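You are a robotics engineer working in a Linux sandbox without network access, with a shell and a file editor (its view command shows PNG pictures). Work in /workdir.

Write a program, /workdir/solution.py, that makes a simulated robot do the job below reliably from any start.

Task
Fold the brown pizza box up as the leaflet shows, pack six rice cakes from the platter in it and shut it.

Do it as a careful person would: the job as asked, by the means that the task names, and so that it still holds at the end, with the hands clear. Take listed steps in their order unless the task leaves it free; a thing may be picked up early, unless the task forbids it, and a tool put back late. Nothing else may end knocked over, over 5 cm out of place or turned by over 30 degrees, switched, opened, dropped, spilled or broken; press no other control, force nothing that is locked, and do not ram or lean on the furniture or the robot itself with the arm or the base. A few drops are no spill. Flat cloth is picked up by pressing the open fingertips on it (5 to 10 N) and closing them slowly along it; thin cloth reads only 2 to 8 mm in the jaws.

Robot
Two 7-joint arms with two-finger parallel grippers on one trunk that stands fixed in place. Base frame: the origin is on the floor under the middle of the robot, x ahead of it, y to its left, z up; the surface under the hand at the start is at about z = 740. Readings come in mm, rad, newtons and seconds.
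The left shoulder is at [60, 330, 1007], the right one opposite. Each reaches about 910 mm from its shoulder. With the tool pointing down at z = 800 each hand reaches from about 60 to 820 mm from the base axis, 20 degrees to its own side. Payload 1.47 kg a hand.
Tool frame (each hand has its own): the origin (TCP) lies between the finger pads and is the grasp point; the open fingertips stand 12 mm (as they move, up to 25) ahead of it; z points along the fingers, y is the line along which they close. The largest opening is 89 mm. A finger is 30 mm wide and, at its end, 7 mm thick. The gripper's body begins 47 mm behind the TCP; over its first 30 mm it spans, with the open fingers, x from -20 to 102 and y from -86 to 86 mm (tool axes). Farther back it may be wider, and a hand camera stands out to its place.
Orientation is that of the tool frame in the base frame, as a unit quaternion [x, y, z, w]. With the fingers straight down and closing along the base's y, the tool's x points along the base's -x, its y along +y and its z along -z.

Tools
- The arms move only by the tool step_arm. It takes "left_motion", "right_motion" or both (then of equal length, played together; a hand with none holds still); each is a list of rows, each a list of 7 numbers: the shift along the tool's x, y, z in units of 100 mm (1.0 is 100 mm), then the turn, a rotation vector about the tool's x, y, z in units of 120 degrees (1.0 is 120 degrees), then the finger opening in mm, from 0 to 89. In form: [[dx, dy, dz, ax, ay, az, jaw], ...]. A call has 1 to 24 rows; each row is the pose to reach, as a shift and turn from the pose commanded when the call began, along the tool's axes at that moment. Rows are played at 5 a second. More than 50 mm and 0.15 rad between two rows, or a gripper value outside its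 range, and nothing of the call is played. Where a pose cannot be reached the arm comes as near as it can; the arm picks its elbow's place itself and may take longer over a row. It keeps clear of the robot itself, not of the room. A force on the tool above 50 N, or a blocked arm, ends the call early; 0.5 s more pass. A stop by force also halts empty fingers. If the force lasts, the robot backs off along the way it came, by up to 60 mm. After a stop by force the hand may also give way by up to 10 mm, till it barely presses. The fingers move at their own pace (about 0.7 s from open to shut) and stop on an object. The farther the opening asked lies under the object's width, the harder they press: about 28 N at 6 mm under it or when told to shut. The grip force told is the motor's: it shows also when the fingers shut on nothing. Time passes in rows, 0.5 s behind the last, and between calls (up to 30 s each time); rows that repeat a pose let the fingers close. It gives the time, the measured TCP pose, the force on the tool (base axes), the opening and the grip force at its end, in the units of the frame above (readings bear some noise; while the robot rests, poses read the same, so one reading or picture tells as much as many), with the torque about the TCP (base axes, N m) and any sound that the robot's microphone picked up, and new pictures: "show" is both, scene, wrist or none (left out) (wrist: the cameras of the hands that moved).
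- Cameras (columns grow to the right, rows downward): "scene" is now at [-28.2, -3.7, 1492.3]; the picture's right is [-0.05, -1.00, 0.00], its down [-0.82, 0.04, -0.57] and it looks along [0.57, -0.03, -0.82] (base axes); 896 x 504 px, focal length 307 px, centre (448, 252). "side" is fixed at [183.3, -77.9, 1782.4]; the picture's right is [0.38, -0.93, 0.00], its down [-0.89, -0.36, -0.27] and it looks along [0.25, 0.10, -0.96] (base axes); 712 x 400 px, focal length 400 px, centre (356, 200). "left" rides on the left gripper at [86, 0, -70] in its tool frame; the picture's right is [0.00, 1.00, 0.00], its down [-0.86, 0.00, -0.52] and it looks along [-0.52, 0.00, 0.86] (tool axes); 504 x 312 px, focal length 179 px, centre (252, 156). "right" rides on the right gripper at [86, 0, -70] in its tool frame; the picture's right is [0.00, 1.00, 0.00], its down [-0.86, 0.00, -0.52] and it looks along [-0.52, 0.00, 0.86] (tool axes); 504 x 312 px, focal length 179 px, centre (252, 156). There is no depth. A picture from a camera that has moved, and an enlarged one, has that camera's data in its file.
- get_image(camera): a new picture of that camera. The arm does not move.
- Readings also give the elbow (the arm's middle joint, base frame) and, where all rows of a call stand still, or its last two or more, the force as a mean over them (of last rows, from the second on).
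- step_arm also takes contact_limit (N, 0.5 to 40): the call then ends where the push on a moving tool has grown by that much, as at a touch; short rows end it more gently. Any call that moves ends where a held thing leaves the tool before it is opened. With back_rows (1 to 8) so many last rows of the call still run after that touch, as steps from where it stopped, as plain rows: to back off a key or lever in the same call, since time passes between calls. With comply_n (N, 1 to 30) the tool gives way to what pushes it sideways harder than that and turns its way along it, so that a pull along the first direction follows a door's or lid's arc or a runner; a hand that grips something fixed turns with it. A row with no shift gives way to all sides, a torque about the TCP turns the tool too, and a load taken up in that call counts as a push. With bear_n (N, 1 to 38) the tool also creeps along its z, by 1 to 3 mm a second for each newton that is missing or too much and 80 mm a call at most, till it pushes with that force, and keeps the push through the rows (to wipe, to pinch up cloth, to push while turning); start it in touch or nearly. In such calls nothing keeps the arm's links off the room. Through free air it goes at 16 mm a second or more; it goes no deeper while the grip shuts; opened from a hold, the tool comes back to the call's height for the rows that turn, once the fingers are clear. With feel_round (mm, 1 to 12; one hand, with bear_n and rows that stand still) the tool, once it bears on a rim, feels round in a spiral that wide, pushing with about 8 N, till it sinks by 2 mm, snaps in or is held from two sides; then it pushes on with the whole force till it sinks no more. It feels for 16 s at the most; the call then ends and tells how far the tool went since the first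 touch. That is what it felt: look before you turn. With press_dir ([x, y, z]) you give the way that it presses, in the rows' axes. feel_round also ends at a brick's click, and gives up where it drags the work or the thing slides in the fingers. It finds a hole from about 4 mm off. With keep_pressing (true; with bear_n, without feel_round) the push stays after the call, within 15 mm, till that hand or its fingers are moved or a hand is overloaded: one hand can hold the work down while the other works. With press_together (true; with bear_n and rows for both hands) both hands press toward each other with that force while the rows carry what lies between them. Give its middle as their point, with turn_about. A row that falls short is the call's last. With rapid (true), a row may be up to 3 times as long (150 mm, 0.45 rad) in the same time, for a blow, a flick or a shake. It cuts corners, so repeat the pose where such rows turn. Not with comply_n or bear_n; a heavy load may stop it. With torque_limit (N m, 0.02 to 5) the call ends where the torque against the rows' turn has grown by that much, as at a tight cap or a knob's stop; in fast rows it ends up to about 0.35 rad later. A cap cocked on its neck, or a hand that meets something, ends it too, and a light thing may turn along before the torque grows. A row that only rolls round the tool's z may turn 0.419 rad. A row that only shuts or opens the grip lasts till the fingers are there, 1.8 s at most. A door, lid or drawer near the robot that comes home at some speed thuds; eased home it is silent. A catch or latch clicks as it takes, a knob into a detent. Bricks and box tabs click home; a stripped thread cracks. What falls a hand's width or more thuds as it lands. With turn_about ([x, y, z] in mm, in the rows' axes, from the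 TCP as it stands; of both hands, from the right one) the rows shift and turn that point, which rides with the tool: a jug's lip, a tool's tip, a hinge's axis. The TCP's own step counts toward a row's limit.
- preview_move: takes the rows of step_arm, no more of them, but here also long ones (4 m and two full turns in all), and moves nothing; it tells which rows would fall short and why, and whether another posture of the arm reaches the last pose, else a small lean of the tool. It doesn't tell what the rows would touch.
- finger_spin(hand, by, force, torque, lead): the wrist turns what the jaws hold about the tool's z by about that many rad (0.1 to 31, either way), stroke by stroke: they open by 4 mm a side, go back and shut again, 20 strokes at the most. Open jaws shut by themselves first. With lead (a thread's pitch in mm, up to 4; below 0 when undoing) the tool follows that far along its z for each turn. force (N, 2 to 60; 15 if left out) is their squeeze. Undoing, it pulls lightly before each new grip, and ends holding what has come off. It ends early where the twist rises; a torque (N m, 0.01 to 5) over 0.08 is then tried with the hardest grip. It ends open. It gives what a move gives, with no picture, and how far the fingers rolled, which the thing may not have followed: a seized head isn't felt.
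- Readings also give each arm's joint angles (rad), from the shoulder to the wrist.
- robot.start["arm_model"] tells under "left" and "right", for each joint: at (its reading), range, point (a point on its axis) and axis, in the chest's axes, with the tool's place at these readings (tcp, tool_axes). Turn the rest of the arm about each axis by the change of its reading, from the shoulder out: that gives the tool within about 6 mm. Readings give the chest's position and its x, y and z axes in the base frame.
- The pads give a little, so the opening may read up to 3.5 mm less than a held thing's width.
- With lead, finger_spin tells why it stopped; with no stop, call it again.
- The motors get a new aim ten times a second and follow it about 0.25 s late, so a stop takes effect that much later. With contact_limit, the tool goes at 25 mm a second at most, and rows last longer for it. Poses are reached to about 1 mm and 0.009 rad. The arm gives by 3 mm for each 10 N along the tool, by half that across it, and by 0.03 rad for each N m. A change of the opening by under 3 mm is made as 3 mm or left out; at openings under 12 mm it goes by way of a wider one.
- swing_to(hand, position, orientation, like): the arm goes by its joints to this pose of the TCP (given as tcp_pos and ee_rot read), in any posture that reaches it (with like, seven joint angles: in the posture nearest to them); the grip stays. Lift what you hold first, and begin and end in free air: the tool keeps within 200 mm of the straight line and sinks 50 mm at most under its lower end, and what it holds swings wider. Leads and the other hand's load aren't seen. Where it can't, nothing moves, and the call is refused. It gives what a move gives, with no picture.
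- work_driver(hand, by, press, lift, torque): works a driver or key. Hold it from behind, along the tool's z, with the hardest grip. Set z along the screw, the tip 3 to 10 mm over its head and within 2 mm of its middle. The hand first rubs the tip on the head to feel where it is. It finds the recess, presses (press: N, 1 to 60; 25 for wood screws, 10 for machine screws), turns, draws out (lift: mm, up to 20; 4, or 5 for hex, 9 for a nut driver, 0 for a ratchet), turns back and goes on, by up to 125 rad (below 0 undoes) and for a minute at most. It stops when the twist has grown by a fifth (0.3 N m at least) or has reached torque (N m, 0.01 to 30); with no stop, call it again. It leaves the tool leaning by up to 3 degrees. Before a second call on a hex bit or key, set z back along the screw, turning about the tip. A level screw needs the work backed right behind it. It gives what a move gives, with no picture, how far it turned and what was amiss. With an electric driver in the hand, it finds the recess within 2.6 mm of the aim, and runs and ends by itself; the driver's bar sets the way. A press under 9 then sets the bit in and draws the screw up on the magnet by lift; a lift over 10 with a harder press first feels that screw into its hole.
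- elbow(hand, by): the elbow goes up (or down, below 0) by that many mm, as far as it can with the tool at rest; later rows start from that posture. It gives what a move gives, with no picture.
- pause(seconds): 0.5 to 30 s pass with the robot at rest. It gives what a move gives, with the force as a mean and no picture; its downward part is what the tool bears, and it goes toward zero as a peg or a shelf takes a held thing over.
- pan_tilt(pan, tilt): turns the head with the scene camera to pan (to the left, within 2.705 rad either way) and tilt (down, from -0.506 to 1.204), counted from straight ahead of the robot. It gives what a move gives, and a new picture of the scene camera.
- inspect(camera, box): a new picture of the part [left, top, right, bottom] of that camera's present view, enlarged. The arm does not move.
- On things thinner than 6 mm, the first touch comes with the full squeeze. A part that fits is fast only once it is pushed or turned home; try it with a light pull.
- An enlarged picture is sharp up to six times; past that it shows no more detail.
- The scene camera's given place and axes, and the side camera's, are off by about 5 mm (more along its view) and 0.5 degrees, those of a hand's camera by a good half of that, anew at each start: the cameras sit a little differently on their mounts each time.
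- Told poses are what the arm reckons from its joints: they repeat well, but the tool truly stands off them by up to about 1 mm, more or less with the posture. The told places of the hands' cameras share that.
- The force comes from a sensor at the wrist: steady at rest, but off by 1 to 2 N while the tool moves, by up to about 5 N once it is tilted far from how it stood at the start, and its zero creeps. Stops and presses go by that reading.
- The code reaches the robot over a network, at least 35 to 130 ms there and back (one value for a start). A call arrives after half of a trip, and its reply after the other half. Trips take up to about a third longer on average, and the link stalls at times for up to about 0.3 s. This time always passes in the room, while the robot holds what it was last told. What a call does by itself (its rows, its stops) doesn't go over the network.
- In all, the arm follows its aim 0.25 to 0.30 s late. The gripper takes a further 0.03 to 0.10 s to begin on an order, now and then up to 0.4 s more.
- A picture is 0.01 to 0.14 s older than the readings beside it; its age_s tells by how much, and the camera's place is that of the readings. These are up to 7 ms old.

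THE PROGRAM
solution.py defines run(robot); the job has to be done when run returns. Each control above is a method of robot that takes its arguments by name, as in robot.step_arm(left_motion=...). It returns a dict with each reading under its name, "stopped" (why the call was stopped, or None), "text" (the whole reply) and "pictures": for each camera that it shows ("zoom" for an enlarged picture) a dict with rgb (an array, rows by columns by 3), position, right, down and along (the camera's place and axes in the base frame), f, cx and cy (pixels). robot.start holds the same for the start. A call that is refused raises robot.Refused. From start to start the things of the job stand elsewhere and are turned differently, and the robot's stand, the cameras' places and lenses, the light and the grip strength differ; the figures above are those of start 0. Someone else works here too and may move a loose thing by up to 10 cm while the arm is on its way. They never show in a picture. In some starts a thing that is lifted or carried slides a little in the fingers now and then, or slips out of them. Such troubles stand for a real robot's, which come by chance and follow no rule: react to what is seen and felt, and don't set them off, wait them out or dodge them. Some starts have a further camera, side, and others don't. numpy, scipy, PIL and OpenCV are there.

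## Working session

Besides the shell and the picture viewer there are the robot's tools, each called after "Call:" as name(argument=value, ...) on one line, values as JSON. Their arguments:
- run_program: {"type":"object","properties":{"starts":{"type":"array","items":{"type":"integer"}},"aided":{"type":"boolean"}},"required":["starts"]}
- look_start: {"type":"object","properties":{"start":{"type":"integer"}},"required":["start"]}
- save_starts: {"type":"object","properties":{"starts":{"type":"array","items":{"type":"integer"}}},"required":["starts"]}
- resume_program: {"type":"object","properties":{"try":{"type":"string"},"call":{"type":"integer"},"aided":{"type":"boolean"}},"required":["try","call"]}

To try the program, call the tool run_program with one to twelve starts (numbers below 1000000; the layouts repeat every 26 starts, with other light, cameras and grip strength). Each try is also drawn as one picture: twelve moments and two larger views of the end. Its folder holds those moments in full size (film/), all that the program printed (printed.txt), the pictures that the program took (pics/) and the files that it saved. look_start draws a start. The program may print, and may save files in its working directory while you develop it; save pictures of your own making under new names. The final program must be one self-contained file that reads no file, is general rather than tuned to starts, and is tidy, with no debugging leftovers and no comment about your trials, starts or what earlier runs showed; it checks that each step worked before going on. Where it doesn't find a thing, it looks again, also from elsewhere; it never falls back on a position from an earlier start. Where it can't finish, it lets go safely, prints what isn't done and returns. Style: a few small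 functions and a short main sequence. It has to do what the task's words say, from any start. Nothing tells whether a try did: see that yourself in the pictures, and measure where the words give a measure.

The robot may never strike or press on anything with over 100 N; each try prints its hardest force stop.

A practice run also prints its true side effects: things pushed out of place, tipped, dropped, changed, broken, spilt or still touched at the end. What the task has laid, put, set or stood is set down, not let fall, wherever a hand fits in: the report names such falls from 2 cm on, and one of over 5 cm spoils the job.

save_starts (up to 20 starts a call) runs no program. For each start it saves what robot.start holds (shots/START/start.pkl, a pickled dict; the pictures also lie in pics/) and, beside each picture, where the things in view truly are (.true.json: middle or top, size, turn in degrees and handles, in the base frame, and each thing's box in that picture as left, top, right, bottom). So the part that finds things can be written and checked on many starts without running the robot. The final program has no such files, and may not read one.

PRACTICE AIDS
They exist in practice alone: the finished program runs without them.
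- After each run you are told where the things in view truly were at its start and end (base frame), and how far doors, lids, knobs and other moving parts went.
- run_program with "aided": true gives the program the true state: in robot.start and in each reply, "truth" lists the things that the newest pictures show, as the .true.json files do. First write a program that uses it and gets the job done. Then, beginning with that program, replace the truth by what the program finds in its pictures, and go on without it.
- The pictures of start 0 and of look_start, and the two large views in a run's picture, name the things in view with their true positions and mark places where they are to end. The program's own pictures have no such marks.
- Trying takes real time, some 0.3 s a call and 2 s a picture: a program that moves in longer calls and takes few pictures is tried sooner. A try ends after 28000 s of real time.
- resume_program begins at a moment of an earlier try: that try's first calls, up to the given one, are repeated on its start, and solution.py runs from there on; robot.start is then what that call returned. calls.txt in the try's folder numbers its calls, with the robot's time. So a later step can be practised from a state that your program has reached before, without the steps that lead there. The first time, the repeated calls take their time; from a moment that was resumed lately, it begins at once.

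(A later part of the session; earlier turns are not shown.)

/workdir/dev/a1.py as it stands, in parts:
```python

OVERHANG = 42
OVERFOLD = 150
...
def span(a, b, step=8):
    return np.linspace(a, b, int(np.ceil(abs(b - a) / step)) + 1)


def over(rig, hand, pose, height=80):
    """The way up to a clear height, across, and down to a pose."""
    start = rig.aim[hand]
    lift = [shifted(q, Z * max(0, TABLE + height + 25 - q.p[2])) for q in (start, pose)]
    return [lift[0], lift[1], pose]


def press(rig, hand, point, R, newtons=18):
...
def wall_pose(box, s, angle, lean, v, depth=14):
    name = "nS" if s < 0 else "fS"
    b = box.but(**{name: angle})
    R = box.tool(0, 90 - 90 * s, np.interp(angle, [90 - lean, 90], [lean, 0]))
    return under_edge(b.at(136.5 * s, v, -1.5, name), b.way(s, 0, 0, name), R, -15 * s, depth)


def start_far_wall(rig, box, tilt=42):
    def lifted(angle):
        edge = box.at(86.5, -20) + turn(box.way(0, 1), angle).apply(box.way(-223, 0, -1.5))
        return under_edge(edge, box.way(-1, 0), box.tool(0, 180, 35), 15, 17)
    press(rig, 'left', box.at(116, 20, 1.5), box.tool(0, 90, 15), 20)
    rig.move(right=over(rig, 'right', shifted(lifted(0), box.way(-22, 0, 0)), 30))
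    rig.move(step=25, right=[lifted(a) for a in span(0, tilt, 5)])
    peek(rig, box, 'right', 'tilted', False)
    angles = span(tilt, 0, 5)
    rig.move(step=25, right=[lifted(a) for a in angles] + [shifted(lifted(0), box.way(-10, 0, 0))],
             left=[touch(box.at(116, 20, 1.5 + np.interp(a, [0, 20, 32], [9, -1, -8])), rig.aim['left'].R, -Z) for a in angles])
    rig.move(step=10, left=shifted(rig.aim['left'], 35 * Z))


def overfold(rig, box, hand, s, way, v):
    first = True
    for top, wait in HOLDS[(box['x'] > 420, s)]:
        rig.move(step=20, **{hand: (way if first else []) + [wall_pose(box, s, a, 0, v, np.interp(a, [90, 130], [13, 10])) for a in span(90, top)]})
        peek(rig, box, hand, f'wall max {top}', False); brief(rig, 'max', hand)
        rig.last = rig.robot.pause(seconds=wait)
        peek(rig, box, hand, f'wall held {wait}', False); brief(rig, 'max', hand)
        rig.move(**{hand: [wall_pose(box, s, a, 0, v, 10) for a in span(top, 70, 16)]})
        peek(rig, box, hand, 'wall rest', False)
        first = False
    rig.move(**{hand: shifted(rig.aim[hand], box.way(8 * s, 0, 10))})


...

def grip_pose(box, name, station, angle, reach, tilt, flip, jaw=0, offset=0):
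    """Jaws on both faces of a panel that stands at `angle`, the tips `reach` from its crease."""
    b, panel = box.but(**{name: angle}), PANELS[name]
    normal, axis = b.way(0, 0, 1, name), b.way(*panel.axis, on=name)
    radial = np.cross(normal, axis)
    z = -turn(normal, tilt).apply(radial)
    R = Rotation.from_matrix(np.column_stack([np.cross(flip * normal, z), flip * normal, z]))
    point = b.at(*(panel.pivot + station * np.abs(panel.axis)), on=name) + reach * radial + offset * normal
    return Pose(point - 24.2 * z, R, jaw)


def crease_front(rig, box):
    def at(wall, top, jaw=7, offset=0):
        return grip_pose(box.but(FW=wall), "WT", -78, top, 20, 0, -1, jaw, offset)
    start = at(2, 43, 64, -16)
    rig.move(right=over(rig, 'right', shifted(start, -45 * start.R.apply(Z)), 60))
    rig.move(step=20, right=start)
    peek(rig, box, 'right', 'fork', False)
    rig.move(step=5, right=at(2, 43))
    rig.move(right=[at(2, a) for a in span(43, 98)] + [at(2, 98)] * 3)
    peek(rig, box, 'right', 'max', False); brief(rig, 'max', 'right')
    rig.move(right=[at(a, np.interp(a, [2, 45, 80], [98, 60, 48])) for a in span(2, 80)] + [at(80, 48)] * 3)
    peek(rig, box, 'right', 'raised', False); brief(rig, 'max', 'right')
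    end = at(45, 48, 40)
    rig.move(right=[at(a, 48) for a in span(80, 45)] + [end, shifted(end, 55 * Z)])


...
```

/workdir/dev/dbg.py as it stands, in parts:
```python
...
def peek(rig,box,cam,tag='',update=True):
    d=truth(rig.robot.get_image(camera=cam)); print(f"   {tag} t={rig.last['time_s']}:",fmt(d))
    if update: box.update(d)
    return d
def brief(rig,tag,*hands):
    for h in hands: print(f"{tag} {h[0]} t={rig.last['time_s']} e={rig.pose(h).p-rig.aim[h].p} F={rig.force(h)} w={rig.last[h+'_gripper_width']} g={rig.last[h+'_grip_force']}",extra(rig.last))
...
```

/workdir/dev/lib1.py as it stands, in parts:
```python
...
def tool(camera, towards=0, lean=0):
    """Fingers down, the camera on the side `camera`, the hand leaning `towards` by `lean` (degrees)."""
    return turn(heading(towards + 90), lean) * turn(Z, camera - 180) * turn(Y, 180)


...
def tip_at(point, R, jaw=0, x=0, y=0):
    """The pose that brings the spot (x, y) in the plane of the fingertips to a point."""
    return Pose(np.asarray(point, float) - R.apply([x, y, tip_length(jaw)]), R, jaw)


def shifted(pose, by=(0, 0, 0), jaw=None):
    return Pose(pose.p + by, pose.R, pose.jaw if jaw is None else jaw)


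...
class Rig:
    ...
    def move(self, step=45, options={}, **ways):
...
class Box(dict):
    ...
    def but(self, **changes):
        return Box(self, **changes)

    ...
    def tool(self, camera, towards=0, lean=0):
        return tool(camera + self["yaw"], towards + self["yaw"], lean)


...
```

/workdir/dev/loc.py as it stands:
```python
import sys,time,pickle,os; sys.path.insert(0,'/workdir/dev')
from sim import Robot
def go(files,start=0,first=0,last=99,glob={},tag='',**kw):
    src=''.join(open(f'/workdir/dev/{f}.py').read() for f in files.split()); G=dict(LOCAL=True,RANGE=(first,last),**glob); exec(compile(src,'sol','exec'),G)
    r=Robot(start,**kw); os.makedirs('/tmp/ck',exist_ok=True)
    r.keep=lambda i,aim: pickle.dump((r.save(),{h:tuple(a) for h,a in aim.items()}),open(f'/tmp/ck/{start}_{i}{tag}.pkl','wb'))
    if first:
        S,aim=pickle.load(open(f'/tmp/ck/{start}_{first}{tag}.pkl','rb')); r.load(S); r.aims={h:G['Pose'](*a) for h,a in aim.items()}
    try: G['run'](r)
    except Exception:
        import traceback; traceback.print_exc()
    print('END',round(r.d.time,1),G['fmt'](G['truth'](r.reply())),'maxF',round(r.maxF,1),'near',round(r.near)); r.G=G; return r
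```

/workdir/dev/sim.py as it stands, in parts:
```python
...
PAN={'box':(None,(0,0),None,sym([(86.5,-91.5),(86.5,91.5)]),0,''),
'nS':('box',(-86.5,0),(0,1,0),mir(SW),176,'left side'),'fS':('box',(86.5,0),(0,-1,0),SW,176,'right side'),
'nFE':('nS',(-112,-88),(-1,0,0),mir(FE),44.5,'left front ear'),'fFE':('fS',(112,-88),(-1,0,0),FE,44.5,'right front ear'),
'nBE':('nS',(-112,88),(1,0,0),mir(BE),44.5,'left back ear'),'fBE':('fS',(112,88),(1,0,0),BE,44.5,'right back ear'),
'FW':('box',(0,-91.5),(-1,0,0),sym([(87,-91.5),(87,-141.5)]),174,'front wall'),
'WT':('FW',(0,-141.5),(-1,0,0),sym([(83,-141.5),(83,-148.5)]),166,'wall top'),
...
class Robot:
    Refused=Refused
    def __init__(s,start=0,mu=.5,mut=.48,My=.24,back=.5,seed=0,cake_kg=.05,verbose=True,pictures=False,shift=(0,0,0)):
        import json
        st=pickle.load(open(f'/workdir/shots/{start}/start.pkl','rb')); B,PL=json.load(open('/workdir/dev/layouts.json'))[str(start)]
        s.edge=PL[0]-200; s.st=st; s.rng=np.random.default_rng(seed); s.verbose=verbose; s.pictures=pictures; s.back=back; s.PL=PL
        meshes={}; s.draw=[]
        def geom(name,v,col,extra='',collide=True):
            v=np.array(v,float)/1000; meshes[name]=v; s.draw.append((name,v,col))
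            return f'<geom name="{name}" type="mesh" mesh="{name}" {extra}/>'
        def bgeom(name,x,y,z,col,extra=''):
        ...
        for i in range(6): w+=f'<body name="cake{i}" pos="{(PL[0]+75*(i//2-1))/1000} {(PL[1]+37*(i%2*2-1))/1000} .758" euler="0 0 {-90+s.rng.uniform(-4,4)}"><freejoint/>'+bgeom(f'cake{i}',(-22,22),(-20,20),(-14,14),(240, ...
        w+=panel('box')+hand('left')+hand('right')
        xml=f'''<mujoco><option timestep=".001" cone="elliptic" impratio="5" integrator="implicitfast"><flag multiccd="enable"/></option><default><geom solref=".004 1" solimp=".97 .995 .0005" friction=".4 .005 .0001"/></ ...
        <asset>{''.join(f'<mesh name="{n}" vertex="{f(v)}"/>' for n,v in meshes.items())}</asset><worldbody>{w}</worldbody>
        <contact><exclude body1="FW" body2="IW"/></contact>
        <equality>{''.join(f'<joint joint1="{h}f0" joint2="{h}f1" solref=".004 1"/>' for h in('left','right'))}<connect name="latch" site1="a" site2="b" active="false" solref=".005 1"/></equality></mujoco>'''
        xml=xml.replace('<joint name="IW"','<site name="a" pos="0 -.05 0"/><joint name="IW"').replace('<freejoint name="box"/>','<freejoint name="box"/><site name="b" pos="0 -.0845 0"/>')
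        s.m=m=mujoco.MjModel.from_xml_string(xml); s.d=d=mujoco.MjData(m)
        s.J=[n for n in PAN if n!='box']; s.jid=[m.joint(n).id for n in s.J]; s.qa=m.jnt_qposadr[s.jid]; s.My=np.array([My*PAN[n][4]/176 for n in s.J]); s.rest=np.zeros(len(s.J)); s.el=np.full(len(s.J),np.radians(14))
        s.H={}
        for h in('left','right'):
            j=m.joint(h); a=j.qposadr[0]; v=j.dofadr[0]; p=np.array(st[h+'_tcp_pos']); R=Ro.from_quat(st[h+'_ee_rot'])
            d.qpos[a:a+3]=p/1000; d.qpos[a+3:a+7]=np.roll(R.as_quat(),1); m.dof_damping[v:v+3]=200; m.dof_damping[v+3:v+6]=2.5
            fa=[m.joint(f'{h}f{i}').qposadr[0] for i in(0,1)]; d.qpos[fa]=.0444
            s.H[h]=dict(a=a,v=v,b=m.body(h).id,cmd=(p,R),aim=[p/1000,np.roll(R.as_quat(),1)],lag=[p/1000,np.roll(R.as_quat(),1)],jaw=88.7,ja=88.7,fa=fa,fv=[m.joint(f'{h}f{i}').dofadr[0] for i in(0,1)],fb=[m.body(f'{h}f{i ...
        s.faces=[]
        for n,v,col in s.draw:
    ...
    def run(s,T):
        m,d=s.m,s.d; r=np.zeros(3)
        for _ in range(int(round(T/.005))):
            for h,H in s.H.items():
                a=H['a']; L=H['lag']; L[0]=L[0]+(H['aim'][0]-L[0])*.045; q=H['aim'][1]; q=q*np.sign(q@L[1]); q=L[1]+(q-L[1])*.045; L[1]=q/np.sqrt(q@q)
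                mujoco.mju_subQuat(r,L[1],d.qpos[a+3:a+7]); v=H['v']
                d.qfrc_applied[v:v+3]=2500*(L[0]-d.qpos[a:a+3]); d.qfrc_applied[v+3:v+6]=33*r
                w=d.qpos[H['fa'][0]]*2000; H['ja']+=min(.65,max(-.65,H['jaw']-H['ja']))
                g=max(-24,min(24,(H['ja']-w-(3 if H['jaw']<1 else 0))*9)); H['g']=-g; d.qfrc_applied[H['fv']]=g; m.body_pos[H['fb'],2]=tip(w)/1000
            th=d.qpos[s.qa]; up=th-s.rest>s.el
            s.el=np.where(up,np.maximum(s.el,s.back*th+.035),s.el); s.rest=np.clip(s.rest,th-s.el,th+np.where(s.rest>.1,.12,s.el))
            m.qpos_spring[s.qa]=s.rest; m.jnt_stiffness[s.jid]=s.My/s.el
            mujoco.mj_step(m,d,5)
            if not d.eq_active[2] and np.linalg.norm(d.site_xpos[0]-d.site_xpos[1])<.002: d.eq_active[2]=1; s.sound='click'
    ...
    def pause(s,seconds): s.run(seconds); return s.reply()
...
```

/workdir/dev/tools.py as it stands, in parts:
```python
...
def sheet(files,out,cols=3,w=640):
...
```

Call:
run_program(starts=[0,2], aided=true)

```text
start 0: the program ran to its end; ended at 142 s after 78 calls; force stops 0; side effects: gift box is still touched; picture: runs/016_start0/film.png
truly, at the start (base frame, mm): brown pizza box middle [463.0, 117.0, 741.0], turned 0.0 degrees; rice cake middle [500.0, -242.0, 758.0], turned -94.0 degrees; brown pizza box inside top [463.0, 118.0, 743.0], turned 0.0 degrees; rice cake middle [500.0, -168.0, 758.0], turned -94.0 degrees; rice cake middle [575.0, -168.0, 758.0], turned -89.0 degrees; rice cake middle [425.0, -242.0, 758.0], turned -87.0 degrees; rice cake middle [575.0, -242.0, 758.0], turned -89.0 degrees; rice cake middle [425.0, -168.0, 758.0], turned -87.0 degrees; brown pizza box left side middle [352.0, 117.0, 741.0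], turned to 0.0 degrees (shut 90.0, open 0.0); platter middle [500.0, -205.0, 746.0], turned -90.0 degrees; brown pizza box left front ear middle [352.0, -1.0, 741.0], turned to -0.0 degrees (shut 90.0, open 0.0); brown pizza box front wall middle [463.0, 0.0, 741.0], turned to -0.0 degrees (shut 90.0, open 0.0); brown pizza box wall top middle [463.0, -29.0, 741.0], turned to -0.0 degrees (shut 90.0, open 0.0); brown pizza box inner wall middle [463.0, -56.0, 741.0], turned to 0.0 degrees (shut 90.0, open 0.0); brown pizza box left back ear middle [352.0, 233.0, 741.0], turned to 0.0 degrees (shut 90.0, open 0.0); brown pizza box back wall middle [463.0, 233.0, 741.0], turned to -0.0 degrees (shut 90.0, open 0.0)
truly, at the end (base frame, mm): brown pizza box middle [363.0, 117.0, 741.0], turned 1.0 degrees; rice cake middle [500.0, -242.0, 758.0], turned -94.0 degrees; brown pizza box inside top [363.0, 118.0, 743.0], turned 1.0 degrees; rice cake middle [500.0, -168.0, 758.0], turned -94.0 degrees; rice cake middle [575.0, -168.0, 758.0], turned -89.0 degrees; rice cake middle [425.0, -242.0, 758.0], turned -87.0 degrees; rice cake middle [575.0, -242.0, 758.0], turned -89.0 degrees; rice cake middle [425.0, -168.0, 758.0], turned -87.0 degrees; brown pizza box front wall middle [366.0, 0.0, 742.0], turned to 0.0 degrees (shut 90.0, open 0.0); brown pizza box back wall middle [361.0, 234.0, 741.0], turned to 0.0 degrees (shut 90.0, open 0.0); brown pizza box right back ear middle [428.0, 206.0, 773.0], turned to 91.2 degrees (shut 90.0, open 0.0); brown pizza box right front ear middle [430.0, 27.0, 773.0], turned to 84.5 degrees (shut 90.0, open 0.0); brown pizza box wall top middle [366.0, -28.0, 742.0], turned to -0.0 degrees (shut 90.0, open 0.0); brown pizza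 box inner wall middle [367.0, -56.0, 742.0], turned to 0.0 degrees (shut 90.0, open 0.0); brown pizza box left front ear middle [263.0, 0.0, 764.0], turned to -24.0 degrees (shut 90.0, open 0.0); brown pizza box right side middle [456.0, 118.0, 766.0], turned to 75.1 degrees (shut 90.0, open 0.0)
truly, parts that move: brown pizza box left side turns from 90 (shut) to 0 (open) degrees: 0 at the start, 0 to 158.9 on the way, 78.8 at the end; brown pizza box left front ear turns from 90 (shut) to 0 (open) degrees: -0 at the start, -71.9 to -0 on the way, -24 at the end; brown pizza box front wall turns from 90 (shut) to 0 (open) degrees: -0 at the start, -0 to 0.8 on the way, 0 at the end; brown pizza box wall top turns from 90 (shut) to 0 (open) degrees: -0 at the start, -0 to -0 on the way, -0 at the end; brown pizza box inner wall turns from 90 (shut) to 0 (open) degrees: 0 at the start, 0 to 0 on the way, 0 at the end; brown pizza box left back ear turns from 90 (shut) to 0 (open) degrees: 0 at the start, -71.9 to 0 on the way, -30.2 at the end; brown pizza box back wall turns from 90 (shut) to 0 (open) degrees: -0 at the start, -0 to 13.1 on the way, 0 at the end; brown pizza box right back ear turns from 90 (shut) to 0 (open) degrees: 0 at the start, -25.5 to 170.6 on the way, 91.2 at the end

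start 2: the program ran to its end; ended at 150 s after 84 calls; force stops 0; side effects: gift box is still touched; gift box front is still touched; gift box inner is still touched; picture: runs/016_start2/film.png
truly, at the start (base frame, mm): brown pizza box middle [650.0, 116.0, 741.0], turned 0.0 degrees; rice cake middle [650.0, -168.0, 758.0], turned -94.0 degrees; brown pizza box inside top [650.0, 118.0, 743.0], turned 0.0 degrees; rice cake middle [725.0, -168.0, 758.0], turned -89.0 degrees; rice cake middle [575.0, -168.0, 758.0], turned -87.0 degrees; rice cake middle [575.0, -242.0, 758.0], turned -87.0 degrees; rice cake middle [650.0, -242.0, 758.0], turned -94.0 degrees; rice cake middle [725.0, -242.0, 758.0], turned -89.0 degrees; brown pizza box left side middle [538.0, 116.0, 741.0], turned to 0.0 degrees (shut 90.0, open 0.0); brown pizza box left back ear middle [539.0, 233.0, 741.0], turned to 0.0 degrees (shut 90.0, open 0.0); platter middle [650.0, -205.0, 746.0], turned -90.0 degrees; brown pizza box left front ear middle [538.0, -1.0, 741.0], turned to -0.0 degrees (shut 90.0, open 0.0); steel cup middle [430.0, -620.0, 779.0], turned 0.0 degrees; brown pizza box left lid wing middle [548.0, 348.0, 741.0], turned to 0.0 degrees (shut 90.0, open 0.0); brown pizza box back wall middle [650.0, 233.0, 741.0], turned to -0.0 degrees (shut 90.0, open 0.0); brown pizza box front wall middle [650.0, 0.0, 741.0], turned to -0.0 degrees (shut 90.0, open 0.0)
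truly, at the end (base frame, mm): brown pizza box middle [507.0, 131.0, 741.0], turned 0.0 degrees; rice cake middle [650.0, -168.0, 758.0], turned -94.0 degrees; brown pizza box inside top [507.0, 133.0, 743.0], turned 0.0 degrees; rice cake middle [725.0, -168.0, 758.0], turned -89.0 degrees; rice cake middle [575.0, -168.0, 758.0], turned -87.0 degrees; rice cake middle [575.0, -242.0, 758.0], turned -87.0 degrees; rice cake middle [650.0, -242.0, 758.0], turned -94.0 degrees; rice cake middle [725.0, -242.0, 758.0], turned -89.0 degrees; brown pizza box inner wall middle [507.0, 68.0, 797.0], turned to 79.6 degrees (shut 90.0, open 0.0); brown pizza box wall top middle [507.0, 43.0, 795.0], turned to 10.7 degrees (shut 90.0, open 0.0); brown pizza box front wall middle [507.0, 41.0, 767.0], turned to 92.9 degrees (shut 90.0, open 0.0); brown pizza box back wall middle [506.0, 248.0, 741.0], turned to 0.0 degrees (shut 90.0, open 0.0); brown pizza box right back ear middle [570.0, 218.0, 771.0], turned to 92.9 degrees (shut 90.0, open 0.0); brown pizza box left back ear middle [443.0, 218.0, 771.0], turned to 91.9 degrees (shut 90.0, open 0.0); brown pizza box left front ear middle [444.0, 51.0, 771.0], turned to 105.5 degrees (shut 90.0, open 0.0); brown pizza box right front ear middle [570.0, 52.0, 771.0], turned to 107.0 degrees (shut 90.0, open 0.0)
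truly, parts that move: brown pizza box left side turns from 90 (shut) to 0 (open) degrees: 0 at the start, 0 to 149.4 on the way, 77.5 at the end; brown pizza box left back ear turns from 90 (shut) to 0 (open) degrees: 0 at the start, -40 to 172 on the way, 91.9 at the end; brown pizza box left front ear turns from 90 (shut) to 0 (open) degrees: -0 at the start, -40 to 153.7 on the way, 105.5 at the end; brown pizza box left lid wing turns from 90 (shut) to 0 (open) degrees: 0 at the start, 0 to 0 on the way, 0 at the end; brown pizza box back wall turns from 90 (shut) to 0 (open) degrees: -0 at the start, -0 to 12.7 on the way, 0 at the end; brown pizza box front wall turns from 90 (shut) to 0 (open) degrees: -0 at the start, -0 to 92.9 on the way, 92.9 at the end; brown pizza box right back ear turns from 90 (shut) to 0 (open) degrees: 0 at the start, -26.5 to 172 on the way, 92.9 at the end; brown pizza box right side turns from 90 (shut) to 0 (open) degrees: 0 at the start, -0.1 to 145.7 on the way, 74.9 at the end
```

```bash
cd /workdir; for d in runs/016_start0 runs/016_start2; do echo == $d; cut -c1-190 $d/log.txt; done
```

```text
== runs/016_start0
   == 0 pull t=11.7: x=344 y=118 yaw=0.0
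press left [-3.4  3.8 20.5]
SHORT/STOP ['right'] None [array([-0.1,  0.7, 23.1])] ["right hand out of reach, approached as far as the arm can: row 10 (row 10: the arm would meet the robot's body; short by 23.0 mm and 0
   tilted t=22.8: x=365 y=117 yaw=0.0 tilt=41 fS=40 nS=5 BW=13
SHORT/STOP ['right'] None [array([ 5. , -0.7, -0.7]), array([-0.3, -0.4,  0.6])] ["right hand out of reach, approached as far as the arm can: row 11 (row 11: the arm would meet the robot's b
   == 1 start_far_wall t=27.1: x=347 y=117 yaw=0.0 fS=13
press left [-1.3  1.9 16.8]
   wall max 156 t=35.4: x=350 y=117 yaw=1.0 nS=149 nBE=-33 nFE=-33 fS=13
max r t=35.4 e=[-7.6  0.7  9.8] F=[-16.4 -10.3  23.5] w=0.0 g=22.0 
   wall held 4 t=40.0: x=350 y=117 yaw=1.0 nS=159 nFE=-72 nBE=-72 fS=13
max r t=40.0 e=[-4.3  0.7  3.6] F=[-8.  -3.1  8.3] w=0.0 g=21.4 
   wall rest t=42.1: x=350 y=117 yaw=1.0 nS=91 nFE=-38 nBE=-38 fS=13
   == 2 fold_near_wall t=43.0: x=350 y=117 yaw=1.0 nS=91 nFE=-38 nBE=-38 fS=13
press right [-5.4 -5.4 20.6]
   wall max 154 t=54.0: x=348 y=118 yaw=2.0 fS=141 fBE=-12 fFE=-12 nS=91
max l t=54.0 e=[ 4.2 -0.1  5.7] F=[ 7.4  1.2 12.4] w=0.0 g=21.8 
   wall held 20 t=74.6: x=348 y=119 yaw=2.0 fS=145 fBE=-26 fFE=-26 nS=91
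max l t=74.6 e=[2.5 0.3 3.3] F=[4.5 0.7 9.1] w=0.0 g=22.1 
   wall rest t=76.7: x=348 y=119 yaw=2.0 fS=87 fBE=-12 nS=91 fFE=-12 nFE=-38
   == 3 fold_far_wall t=77.6: x=348 y=119 yaw=2.0 fS=87 fBE=-12 nS=91 fFE=-12 nFE=-38
   ear max t=84.6: x=348 y=119 yaw=2.0 fBE=171 fS=89 nS=91 fFE=-12
   ear t=86.5: x=348 y=119 yaw=2.0 fBE=92 fS=77 nS=91 fFE=-12 nFE=-38
   ear max t=92.2: x=359 y=114 yaw=-2.0 nBE=-30 nS=73 fS=77 fFE=-12
   ear t=94.0: x=359 y=114 yaw=-2.0 nBE=-30 nS=73 fS=77 fFE=-12 nFE=-38
   == 4 back_ears t=94.0: x=359 y=114 yaw=-2.0 nBE=-30 nS=73 fS=77 fFE=-12 nFE=-38
press left [-3.4  2.7 20.9]
   ear max t=108.5: x=357 y=114 yaw=-2.0 fFE=154 fBE=91 fS=85 nBE=-30 nS=73
   ear t=110.2: x=357 y=114 yaw=-2.0 fBE=91 fFE=86 fS=75 nBE=-30 nS=73
   ear max t=116.1: x=364 y=117 yaw=1.0 nFE=-24 fBE=91 nS=82 fS=75 nBE=-30
   ear t=117.8: x=364 y=117 yaw=1.0 fBE=91 nFE=-24 nS=79 fS=75 nBE=-30
   == 5 front_ears t=117.8: x=364 y=117 yaw=1.0 fBE=91 nFE=-24 nS=79 fS=75 nBE=-30
   fork t=122.8: x=364 y=117 yaw=1.0 fBE=91 nFE=-24 fS=75 nBE=-30
   max t=127.1: x=364 y=118 yaw=1.0 nFE=-24 fBE=91 fS=75 nBE=-30
max r t=127.1 e=[0.3 0.  0.3] F=[-0.2  0.   0. ] w=7.7 g=0.0 
   raised t=130.6: x=364 y=117 yaw=1.0 fBE=91 nFE=-24 nS=79 fS=75 nBE=-30
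max r t=130.6 e=[-0.2  0.   0. ] F=[ 0.  -0.5  0.2] w=7.7 g=0.1 
   == 6 crease_front t=133.5: x=364 y=117 yaw=1.0 fBE=91 fS=75 nFE=-24 nBE=-30 nS=79
   half t=138.2: x=363 y=117 yaw=1.0 fBE=91 fFE=84 fS=75 nFE=-24
click r t=141.7 e=[ 0.2 -0.   0.3] F=[-0.2  0.1 -0.4] w=0.0 g=21.0 
   == 7 roll_front t=141.7: x=363 y=117 yaw=1.0 fBE=91 fFE=84 nFE=-24 fS=75
== runs/016_start2
   == 0 pull t=13.6: x=493 y=116 yaw=0.0
press left [-7.   2.9 18.7]
   tilted t=23.5: x=516 y=114 yaw=0.0 tilt=40 fS=39 nS=5 BW=13
   == 1 start_far_wall t=27.8: x=498 y=114 yaw=0.0 fS=13
press left [-7.2  3.3 21.4]
   wall max 148 t=36.9: x=503 y=114 yaw=1.0 nS=143 nBE=-17 nFE=-17 fS=13
max r t=36.9 e=[-5.3  1.6  6.2] F=[-11.9  -6.2  13.9] w=0.0 g=22.2 
   wall held 3 t=40.5: x=503 y=114 yaw=1.0 nS=147 nBE=-28 nFE=-28 fS=13
max r t=40.5 e=[-4.2  1.4  4.7] F=[-7.3 -2.7  8.4] w=0.0 g=22.0 
   wall rest t=42.6: x=503 y=114 yaw=1.0 nS=83 nFE=-11 nBE=-11 fS=13
   wall max 148 t=45.1: x=504 y=115 yaw=1.0 nS=146 nBE=-26 nFE=-26 fS=13
max r t=45.1 e=[-4.8  0.5  4.2] F=[-10.2  -5.9  11.4] w=0.0 g=22.0 
   wall held 15 t=60.7: x=505 y=115 yaw=1.0 nS=149 nFE=-40 nBE=-40 fS=13
max r t=60.7 e=[-2.8  0.7  2.5] F=[-6.3 -2.5  7.4] w=0.0 g=21.7 
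   wall rest t=62.6: x=505 y=115 yaw=1.0 nS=89 nFE=-20 nBE=-20 fS=13
   == 2 fold_near_wall t=63.5: x=505 y=115 yaw=1.0 nS=89 nFE=-20 nBE=-20 fS=13
press right [-4.5 -4.9 16. ]
   wall max 160 t=74.8: x=502 y=118 yaw=2.0 fS=141 fBE=-11 fFE=-11 nS=89 nFE=-20
max l t=74.8 e=[ 4.5 -0.9  9.8] F=[ 3.4  0.8 15. ] w=0.0 g=22.3 
   wall held 8 t=83.4: x=502 y=118 yaw=2.0 fS=146 fBE=-26 fFE=-26 nS=89 nFE=-20
max l t=83.4 e=[ 2.3 -1.   6.9] F=[ 1.9  0.6 12.2] w=0.0 g=22.1 
   wall rest t=85.5: x=502 y=118 yaw=2.0 fS=86 fBE=-11 nS=89 fFE=-11 nFE=-20
   == 3 fold_far_wall t=86.4: x=502 y=118 yaw=2.0 fS=86 fBE=-11 nS=89 fFE=-11 nFE=-20
   ear max t=94.0: x=502 y=118 yaw=2.0 fBE=172 fS=90 fFE=-11 nS=89 nFE=-20
   ear t=95.7: x=502 y=118 yaw=2.0 fBE=95 fS=77 nS=89 fFE=-11 nFE=-20
   ear max t=101.6: x=504 y=117 yaw=2.0 nBE=172 nS=88 fS=77 fFE=-11 nFE=-20
   ear t=103.3: x=504 y=117 yaw=2.0 nBE=94 nS=79 fS=77 fFE=-11 nFE=-20
   == 4 back_ears t=103.3: x=504 y=117 yaw=2.0 nBE=93 nS=79 fS=77 fFE=-11 nFE=-20
press left [-7.5  1.5 19.4]
   ear max t=117.8: x=504 y=116 yaw=2.0 fFE=153 fBE=93 fS=88 nBE=92 nS=79
   ear t=119.5: x=504 y=116 yaw=2.0 fBE=93 fFE=85 nBE=92 fS=75 nS=79
   ear max t=125.6: x=505 y=116 yaw=2.0 nFE=154 fBE=93 nBE=92 nS=87 fS=75
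   ear t=127.3: x=505 y=116 yaw=2.0 fBE=93 nFE=86 nBE=92 nS=78 fS=75
   == 5 front_ears t=127.3: x=505 y=116 yaw=2.0 fBE=93 nFE=85 nBE=92 nS=78 fS=75
   fork t=132.0: x=505 y=116 yaw=2.0 fBE=93 nBE=92 nFE=84 fS=75
SHORT/STOP [] stopped in row 4 (right hand): the held thing left the tool; the commanded pose is now the measured one [array([ 0.9, -1.4,  0.8])] 
   max t=136.9: x=505 y=125 yaw=1.0 nFE=84 fBE=93 nBE=92 IW=67 WT=16 FW=10 fS=75
max r t=136.9 e=[ 0.4  0.3 -0.2] F=[ 1.1 -1.4  0.9] w=7.8 g=1.9 
   raised t=140.4: x=504 y=125 yaw=0.0 nFE=84 fBE=93 nBE=92 IW=51 WT=10 FW=67 nS=78
max r t=140.4 e=[-0.3  0.6  0.8] F=[ 1.  -1.8  3.3] w=7.1 g=1.2 
   == 6 crease_front t=143.3: x=504 y=125 yaw=0.0 fBE=93 nBE=92 fS=75 IW=34 nFE=84 nS=78 WT=4
   half t=148.2: x=504 y=125 yaw=1.0 WT=15 IW=77 FW=92 fBE=93 nBE=92 nFE=100 fFE=112
SHORT/STOP ['right'] stopped in row 4 (right hand): the force on the tool changed by as much as was asked; the commanded pose now lies on the row's line, as far along as the tool got [array(
click r t=149.9 e=[0. 0. 0.] F=[ 1.2 -3.9  6.2] w=40.3 g=3.9 
   == 7 roll_front t=149.9: x=507 y=131 yaw=0.0 IW=80 WT=11 FW=93 fBE=93 nBE=92 nFE=105 fFE=107
```

```bash
cd /workdir; ls runs/016_start0/pics/*.png | sed 's/.*\///' | tr '\n' ' '; python3 - <<'E'
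import sys; sys.path.insert(0,'dev')
from tools import *
fs=sorted(glob.glob('runs/016_start0/pics/0[3-6]*.png')); sheet(fs[2:14],'my/s.png',4,450)
E
cat runs/016_start0/calls.txt | cut -c1-150 | sed -n 1,16p
```

```text
000_left.png 000_right.png 000_scene.png 000_side.png 006_left.png 014_right.png 018_left.png 023_right.png 025_right.png 028_right.png 030_right.png 038_left.png 041_left.png 043_left.png 045_left.png 049_left.png 052_left.png 056_left.png 058_left.png 059_left.png 068_right.png 071_right.png 075_right.png 077_right.png 078_right.png 082_right.png 085_right.png 088_right.png 090_right.png 094_right.png 097_right.png 1 3.1 s swing_to
2 7.1 s swing_to
3 8.7 s step_arm
4 11.7 s step_arm
5 11.7 s get_image
6 14.0 s step_arm
7 15.2 s step_arm
8 16.0 s step_arm
9 19.9 s step_arm
10 22.8 s step_arm
11 22.8 s get_image
12 25.7 s step_arm
13 27.1 s step_arm
14 27.1 s get_image
15 29.0 s step_arm
16 30.2 s step_arm
```

View /workdir/my/s.png

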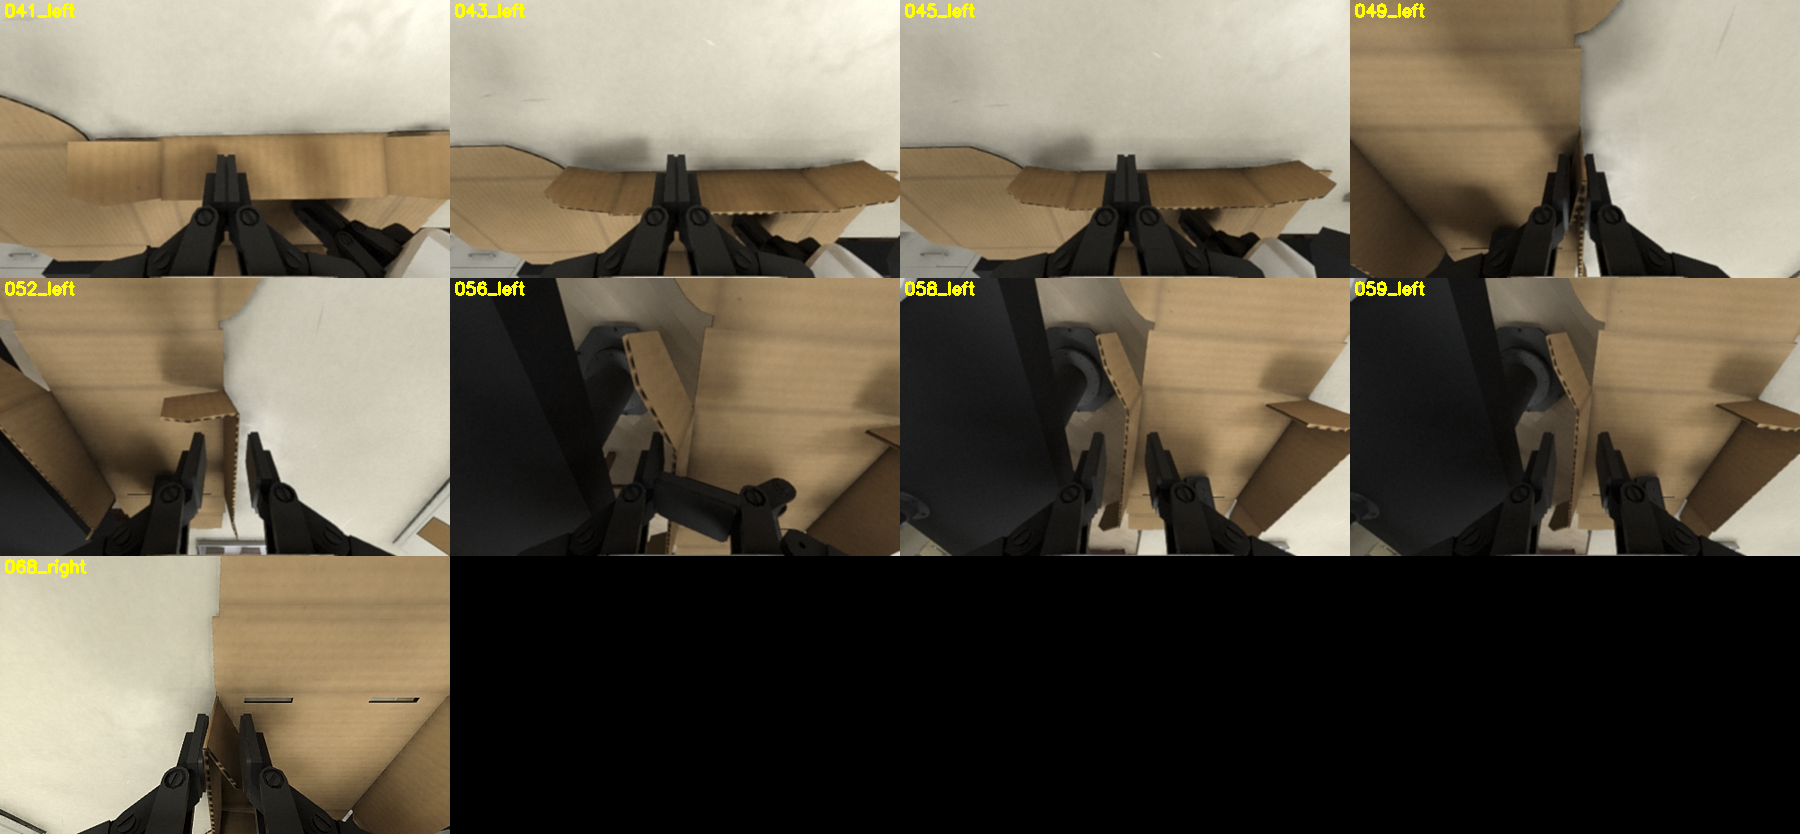

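```bash
cd /workdir; python3 - <<'E'
import sys; sys.path.insert(0,'dev')
from tools import *
fs=sorted(glob.glob('runs/016_start0/pics/07[1-8]*.png'))[:3]+sorted(glob.glob('runs/016_start2/pics/*right.png'))[-7:]; sheet(fs[:9],'my/s.png',3,600)
E
ls runs/016_start0/film; grep -h "robot's body" runs/016_start0/log.txt | cut -c1-500
```

```text
00_0s.png
01_14s.png
02_26s.png
03_35s.png
04_48s.png
05_75s.png
06_86s.png
07_98s.png
08_109s.png
09_116s.png
10_131s.png
11_142s.png
SHORT/STOP ['right'] None [array([-0.1,  0.7, 23.1])] ["right hand out of reach, approached as far as the arm can: row 10 (row 10: the arm would meet the robot's body; short by 23.0 mm and 0.0 rad)"]
SHORT/STOP ['right'] None [array([ 5. , -0.7, -0.7]), array([-0.3, -0.4,  0.6])] ["right hand out of reach, approached as far as the arm can: row 11 (row 11: the arm would meet the robot's body; short by 5.0 mm and 0.0 rad)"]
```

View /workdir/my/s.png

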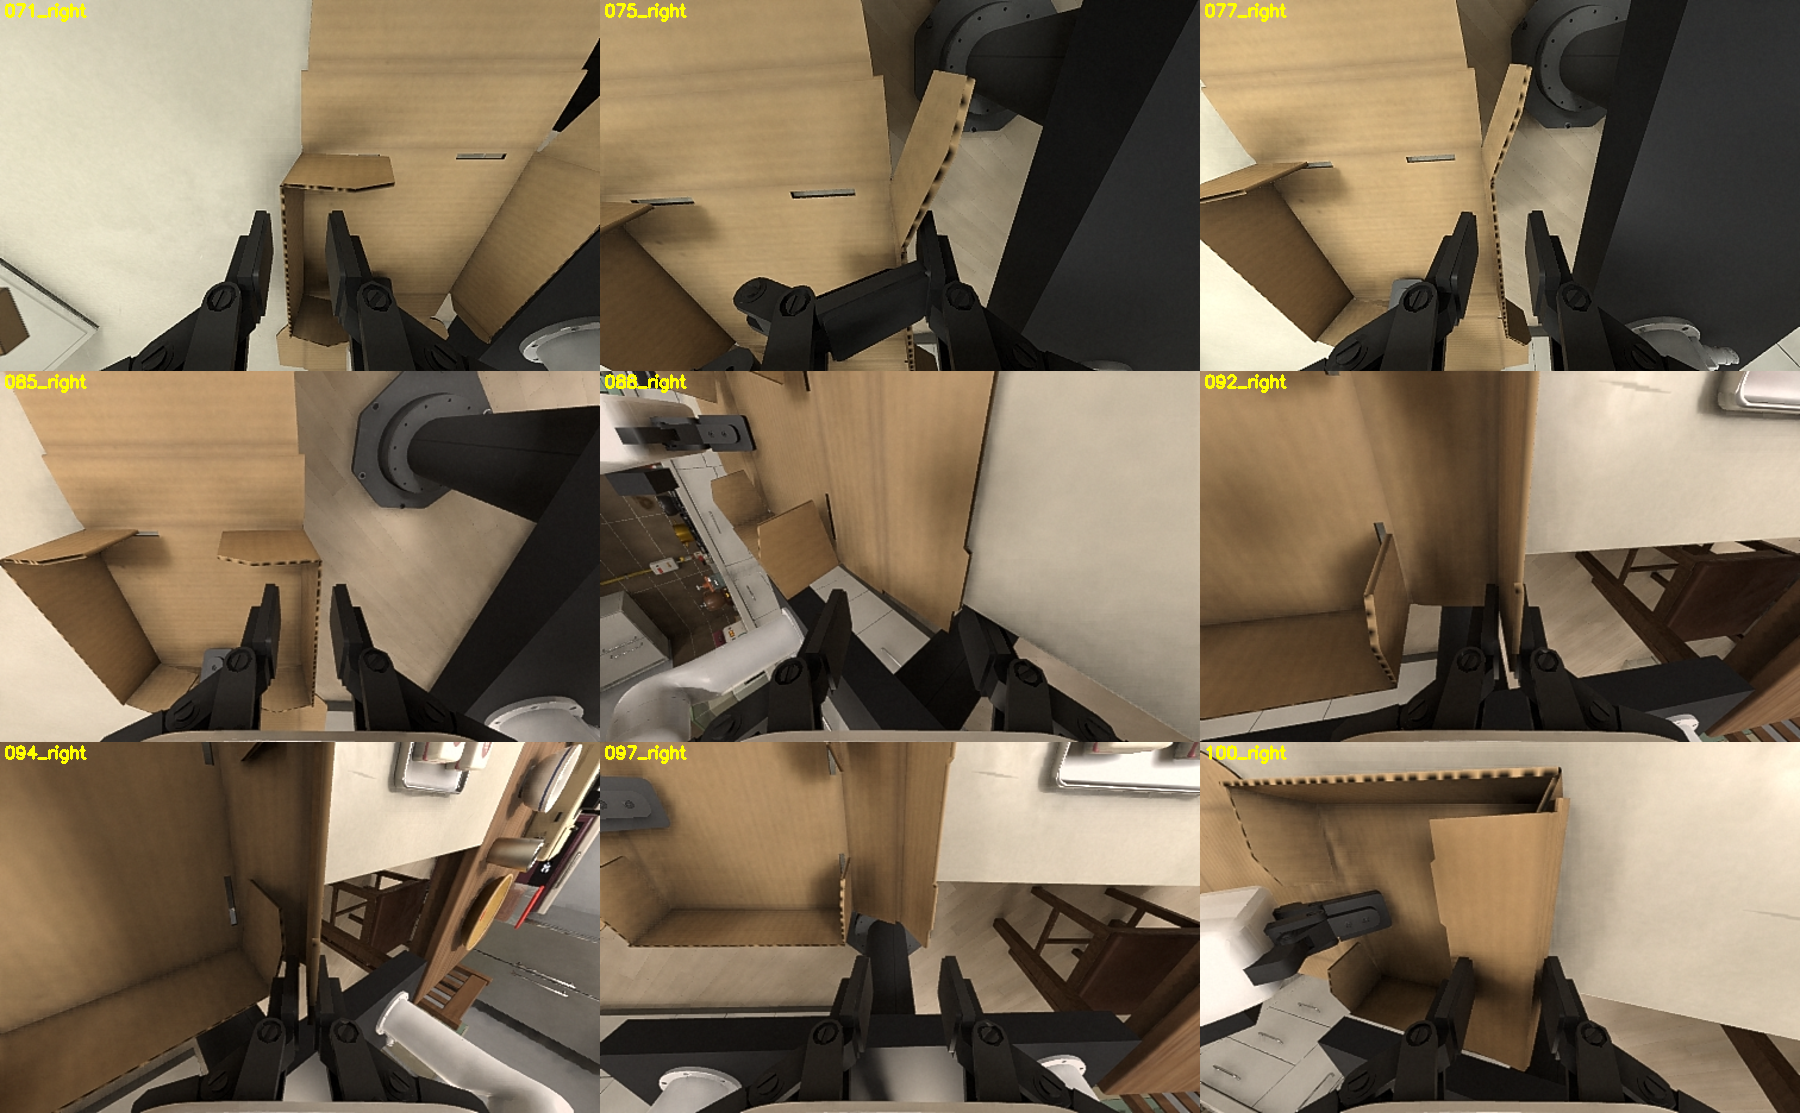

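```bash
cd /workdir/dev; python3 - <<'E'
s=open('a1.py').read()
i=s.index('def overfold'); j=s.index('def grip_pose')
s=s[:i]+'''def overfold(rig, box, hand, s, way, v, top):
    rig.move(step=20, **{hand: way + [wall_pose(box, s, a, 0, v, np.interp(a, [90, 130], [13, 10])) for a in span(90, top)]})
    rig.last = rig.robot.pause(seconds=7)
    peek(rig, box, hand, 'wall held', False); brief(rig, 'max', hand)
    back = [wall_pose(box, s, a, 0, v, 10) for a in span(top, 80, 18)]
    rig.move(**{hand: back + [shifted(back[-1], box.way(8 * s, 0, 25))]})


def fold_near_wall(rig, box):
    press(rig, 'left', box.at(0, 30, 1.5), box.tool(0, 90, 35), 24)
    way = [wall_pose(box, -1, a, 35, -20) for a in span(0, 82)]
    overfold(rig, box, 'right', -1, [shifted(way[0], box.way(-5, 0))] + way, -20, 147)


def fold_far_wall(rig, box):
    rig.move(left=over(rig, 'left', shifted(wall_pose(box, 1, 20, 12, 25), box.way(15, 0, 60))))
    press(rig, 'right', box.at(0, -30, 1.5), box.tool(0, -90, 35), 24)
    way = [wall_pose(box, 1, a, 12, 25, 12) for a in span(13, 82)]
    overfold(rig, box, 'left', 1, [shifted(way[0], box.way(15, 0))] + way, 25, 153)


def fold_ear(rig, box, hand, s, e):
    """s: near or far side, e: front or back."""
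    def spot(inward, beyond, jaw, z=7):
        return tip_at(box.at(s * (86.5 - inward + jaw / 2), e * (88 + beyond), z), box.tool(90 * e), jaw)
    way = [spot(-60, 48, 0), spot(-10, 53, 0), spot(15, 44, 0), spot(28, 28, 0), spot(32, 22, 20), spot(34, 17, 50), spot(35, 3, 50), spot(33, -2, 40), spot(30, -8, 33), spot(20, -18, 23)]
    way += [spot(8, -24, 10)] * 4 if e > 0 else [spot(19, -19, 22)] * 2
    rig.move(**{hand: over(rig, hand, way[0], 60)})
    rig.move(step=26, **{hand: way[1:] + [spot(24, -20, 28), spot(38, -16, 43), spot(38, -16, 43, 62)]})


'''+s[j:]
s=s.replace("OVERHANG = 42","OVERHANG = 46")
s=s.replace("box.tool(0, 180, 35), 15, 17)\n    press","box.tool(0, 180, 35), 15, 15)\n    press")
s=s.replace("rig.move(right=over(rig, 'right', shifted(lifted(0), box.way(-22, 0, 0)), 30))\n    rig.move(step=25, right=[lifted(a) for a in span(0, tilt, 5)])","hook = shifted(lifted(0), box.way(-5, 0, 0))\n    rig.move(right=over(rig, 'right', shifted(hook, -35 * hook.R.apply(Z)), 30))\n    rig.move(step=25, right=[hook] + [lifted(a) for a in span(0, tilt, 5)])")
s=s.replace("[shifted(lifted(0), box.way(-10, 0, 0))],","[hook],")
s=s.replace('''return grip_pose(box.but(FW=wall), "WT", -78, top, 20, 0, -1, jaw, offset)''','''return grip_pose(box.but(FW=wall, WT=10), "IW", -78, top - 10, 13, 0, -1, jaw, offset)''')
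s=s.replace("at(2, 43, 64, -16)","at(2, 43, 64, -13)").replace("rig.move(step=5, right=at(2, 43))\n    rig.move(right=[at(2, a) for a in span(43, 98)] + [at(2, 98)] * 3)","rig.move(step=5, right=at(4, 41))\n    rig.move(right=[at(np.interp(a, [41, 70], [4, 12]), a) for a in span(41, 90)] + [at(12, 90)] * 3)").replace("np.interp(a, [2, 45, 80], [98, 60, 48])) for a in span(2, 80)]","np.interp(a, [12, 45, 80], [90, 60, 48])) for a in span(12, 80)]")
open('a1.py','w').write(s)
s=open('sim.py').read()
s=s.replace("s.My=np.array([My*PAN[n][4]/176 for n in s.J])","s.My=np.array([My*PAN[n][4]/176*(1.3 if n=='WT' else 1) for n in s.J])")
s=s.replace("s.el=np.where(up,np.maximum(s.el,s.back*th+.035),s.el);","s.el=np.where(up,np.maximum(s.el,s.back*th+.035),s.el); s.el=np.where(th-s.rest>s.el*.97,np.maximum(np.maximum(.2,.38*th),s.el-(s.el-.38*th)*.005/4),s.el);")
s=s.replace("mu=.5,mut=.48,My=.24,back=.5","mu=.5,mut=.48,My=.24,back=.47")
open('sim.py','w').write(s)
E
grep -n "s.el=" sim.py | cut -c1-330; python3 -c "
from loc import *
r=go('lib1 dbg a1 main1',2,0)" | cut -c1-150
```

```text
86:        s.J=[n for n in PAN if n!='box']; s.jid=[m.joint(n).id for n in s.J]; s.qa=m.jnt_qposadr[s.jid]; s.My=np.array([My*PAN[n][4]/176*(1.3 if n=='WT' else 1) for n in s.J]); s.rest=np.zeros(len(s.J)); s.el=np.full(len(s.J),np.radians(14))
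114:            s.el=np.where(up,np.maximum(s.el,s.back*th+.035),s.el); s.el=np.where(th-s.rest>s.el*.97,np.maximum(np.maximum(.2,.38*th),s.el-(s.el-.38*th)*.005/4),s.el); s.rest=np.clip(s.rest,th-s.el,th+np.where(s.rest>.1,.12,s.el))
230:        s.d.qpos[:],s.d.qvel[:],s.d.time,s.d.eq_active[:],s.rest,s.el=S[:6]
   == 0 pull t=11.7: x=501 y=117 yaw=-0.5
press left [ 0.1  0.  19. ]
   tilted t=20.4: x=521 y=117 yaw=-0.2 tilt=40 nS=7 fS=40 BW=12 LID=5 fW=7
   == 1 start_far_wall t=24.6: x=502 y=117 yaw=-0.4 fS=19
press left [-0.   0.4 25.9]
   wall held t=40.3: x=507 y=117 yaw=0.5 nS=139 fS=19 nFE=-10 nBE=-11
max r t=40.3 e=[-6.8 -0.3  9. ] F=[-16.8  -0.9  22.5] w=-1.0 g=17.8 
   == 2 fold_near_wall t=42.2: x=507 y=117 yaw=0.6 nS=83 fS=19
press right [ 0.  -0.4 25.9]
   wall held t=60.6: x=504 y=117 yaw=0.9 nS=83 fS=136 fFE=-7 fBE=-7
max l t=60.6 e=[6.  0.2 7.6] F=[15.   0.5 19. ] w=-1.0 g=17.8 
   == 3 fold_far_wall t=62.7: x=504 y=117 yaw=0.9 nS=83 fS=82
   ear t=70.7: x=503 y=116 yaw=1.4 nS=83 fS=82 fBE=89
   ear t=77.7: x=505 y=116 yaw=1.0 nS=83 fS=82 nBE=89 fBE=89
   == 4 back_ears t=77.7: x=505 y=116 yaw=1.0 nS=83 fS=82 nBE=89 fBE=89
press left [-0.   0.4 18.7]
   ear t=91.8: x=504 y=116 yaw=0.5 nS=83 fS=82 fFE=79 nBE=89 fBE=89
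   ear t=98.4: x=505 y=116 yaw=1.0 nS=84 fS=82 nFE=78 fFE=79 nBE=89 fBE=89
   == 5 front_ears t=98.4: x=505 y=116 yaw=1.0 nS=84 fS=82 nFE=78 fFE=79 nBE=89 fBE=89
   fork t=103.1: x=505 y=116 yaw=1.0 nS=84 fS=82 nFE=78 fFE=79 nBE=89 fBE=89
   max t=107.9: x=504 y=117 yaw=0.8 nS=84 fS=82 nFE=78 fFE=79 nBE=89 fBE=89 FW=14 WT=11 IW=70
max r t=107.9 e=[-0.  -1.9  0.4] F=[-0.2 -4.8  1. ] w=7.3 g=2.4 
   raised t=111.2: x=504 y=117 yaw=0.7 nS=82 fS=81 nFE=86 fFE=86 nBE=89 fBE=89 FW=73 WT=5 IW=50
max r t=111.2 e=[ 0.  -1.3  0.7] F=[ 0.  -3.1  1.4] w=7.2 g=1.8 
   == 6 crease_front t=113.8: x=504 y=117 yaw=0.7 nS=83 fS=82 nFE=78 fFE=79 nBE=89 fBE=89 FW=37 IW=37
   half t=118.4: x=504 y=117 yaw=0.7 nS=83 fS=81 nFE=91 fFE=91 nBE=89 fBE=89 FW=91 WT=11 IW=98
click r t=121.2 e=[-0.1 -1.8 -1.5] F=[ -0.1 -11.   -3.3] w=8.8 g=24 
   == 7 roll_front t=121.2: x=504 y=116 yaw=0.7 nS=87 fS=87 nFE=90 fFE=90 nBE=89 fBE=89 FW=91 WT=53 IW=126
END 121.2 x=504 y=116 yaw=0.7 nS=87 fS=87 nFE=90 fFE=90 nBE=89 fBE=89 FW=91 WT=53 IW=126 maxF 44.5 near 21
```

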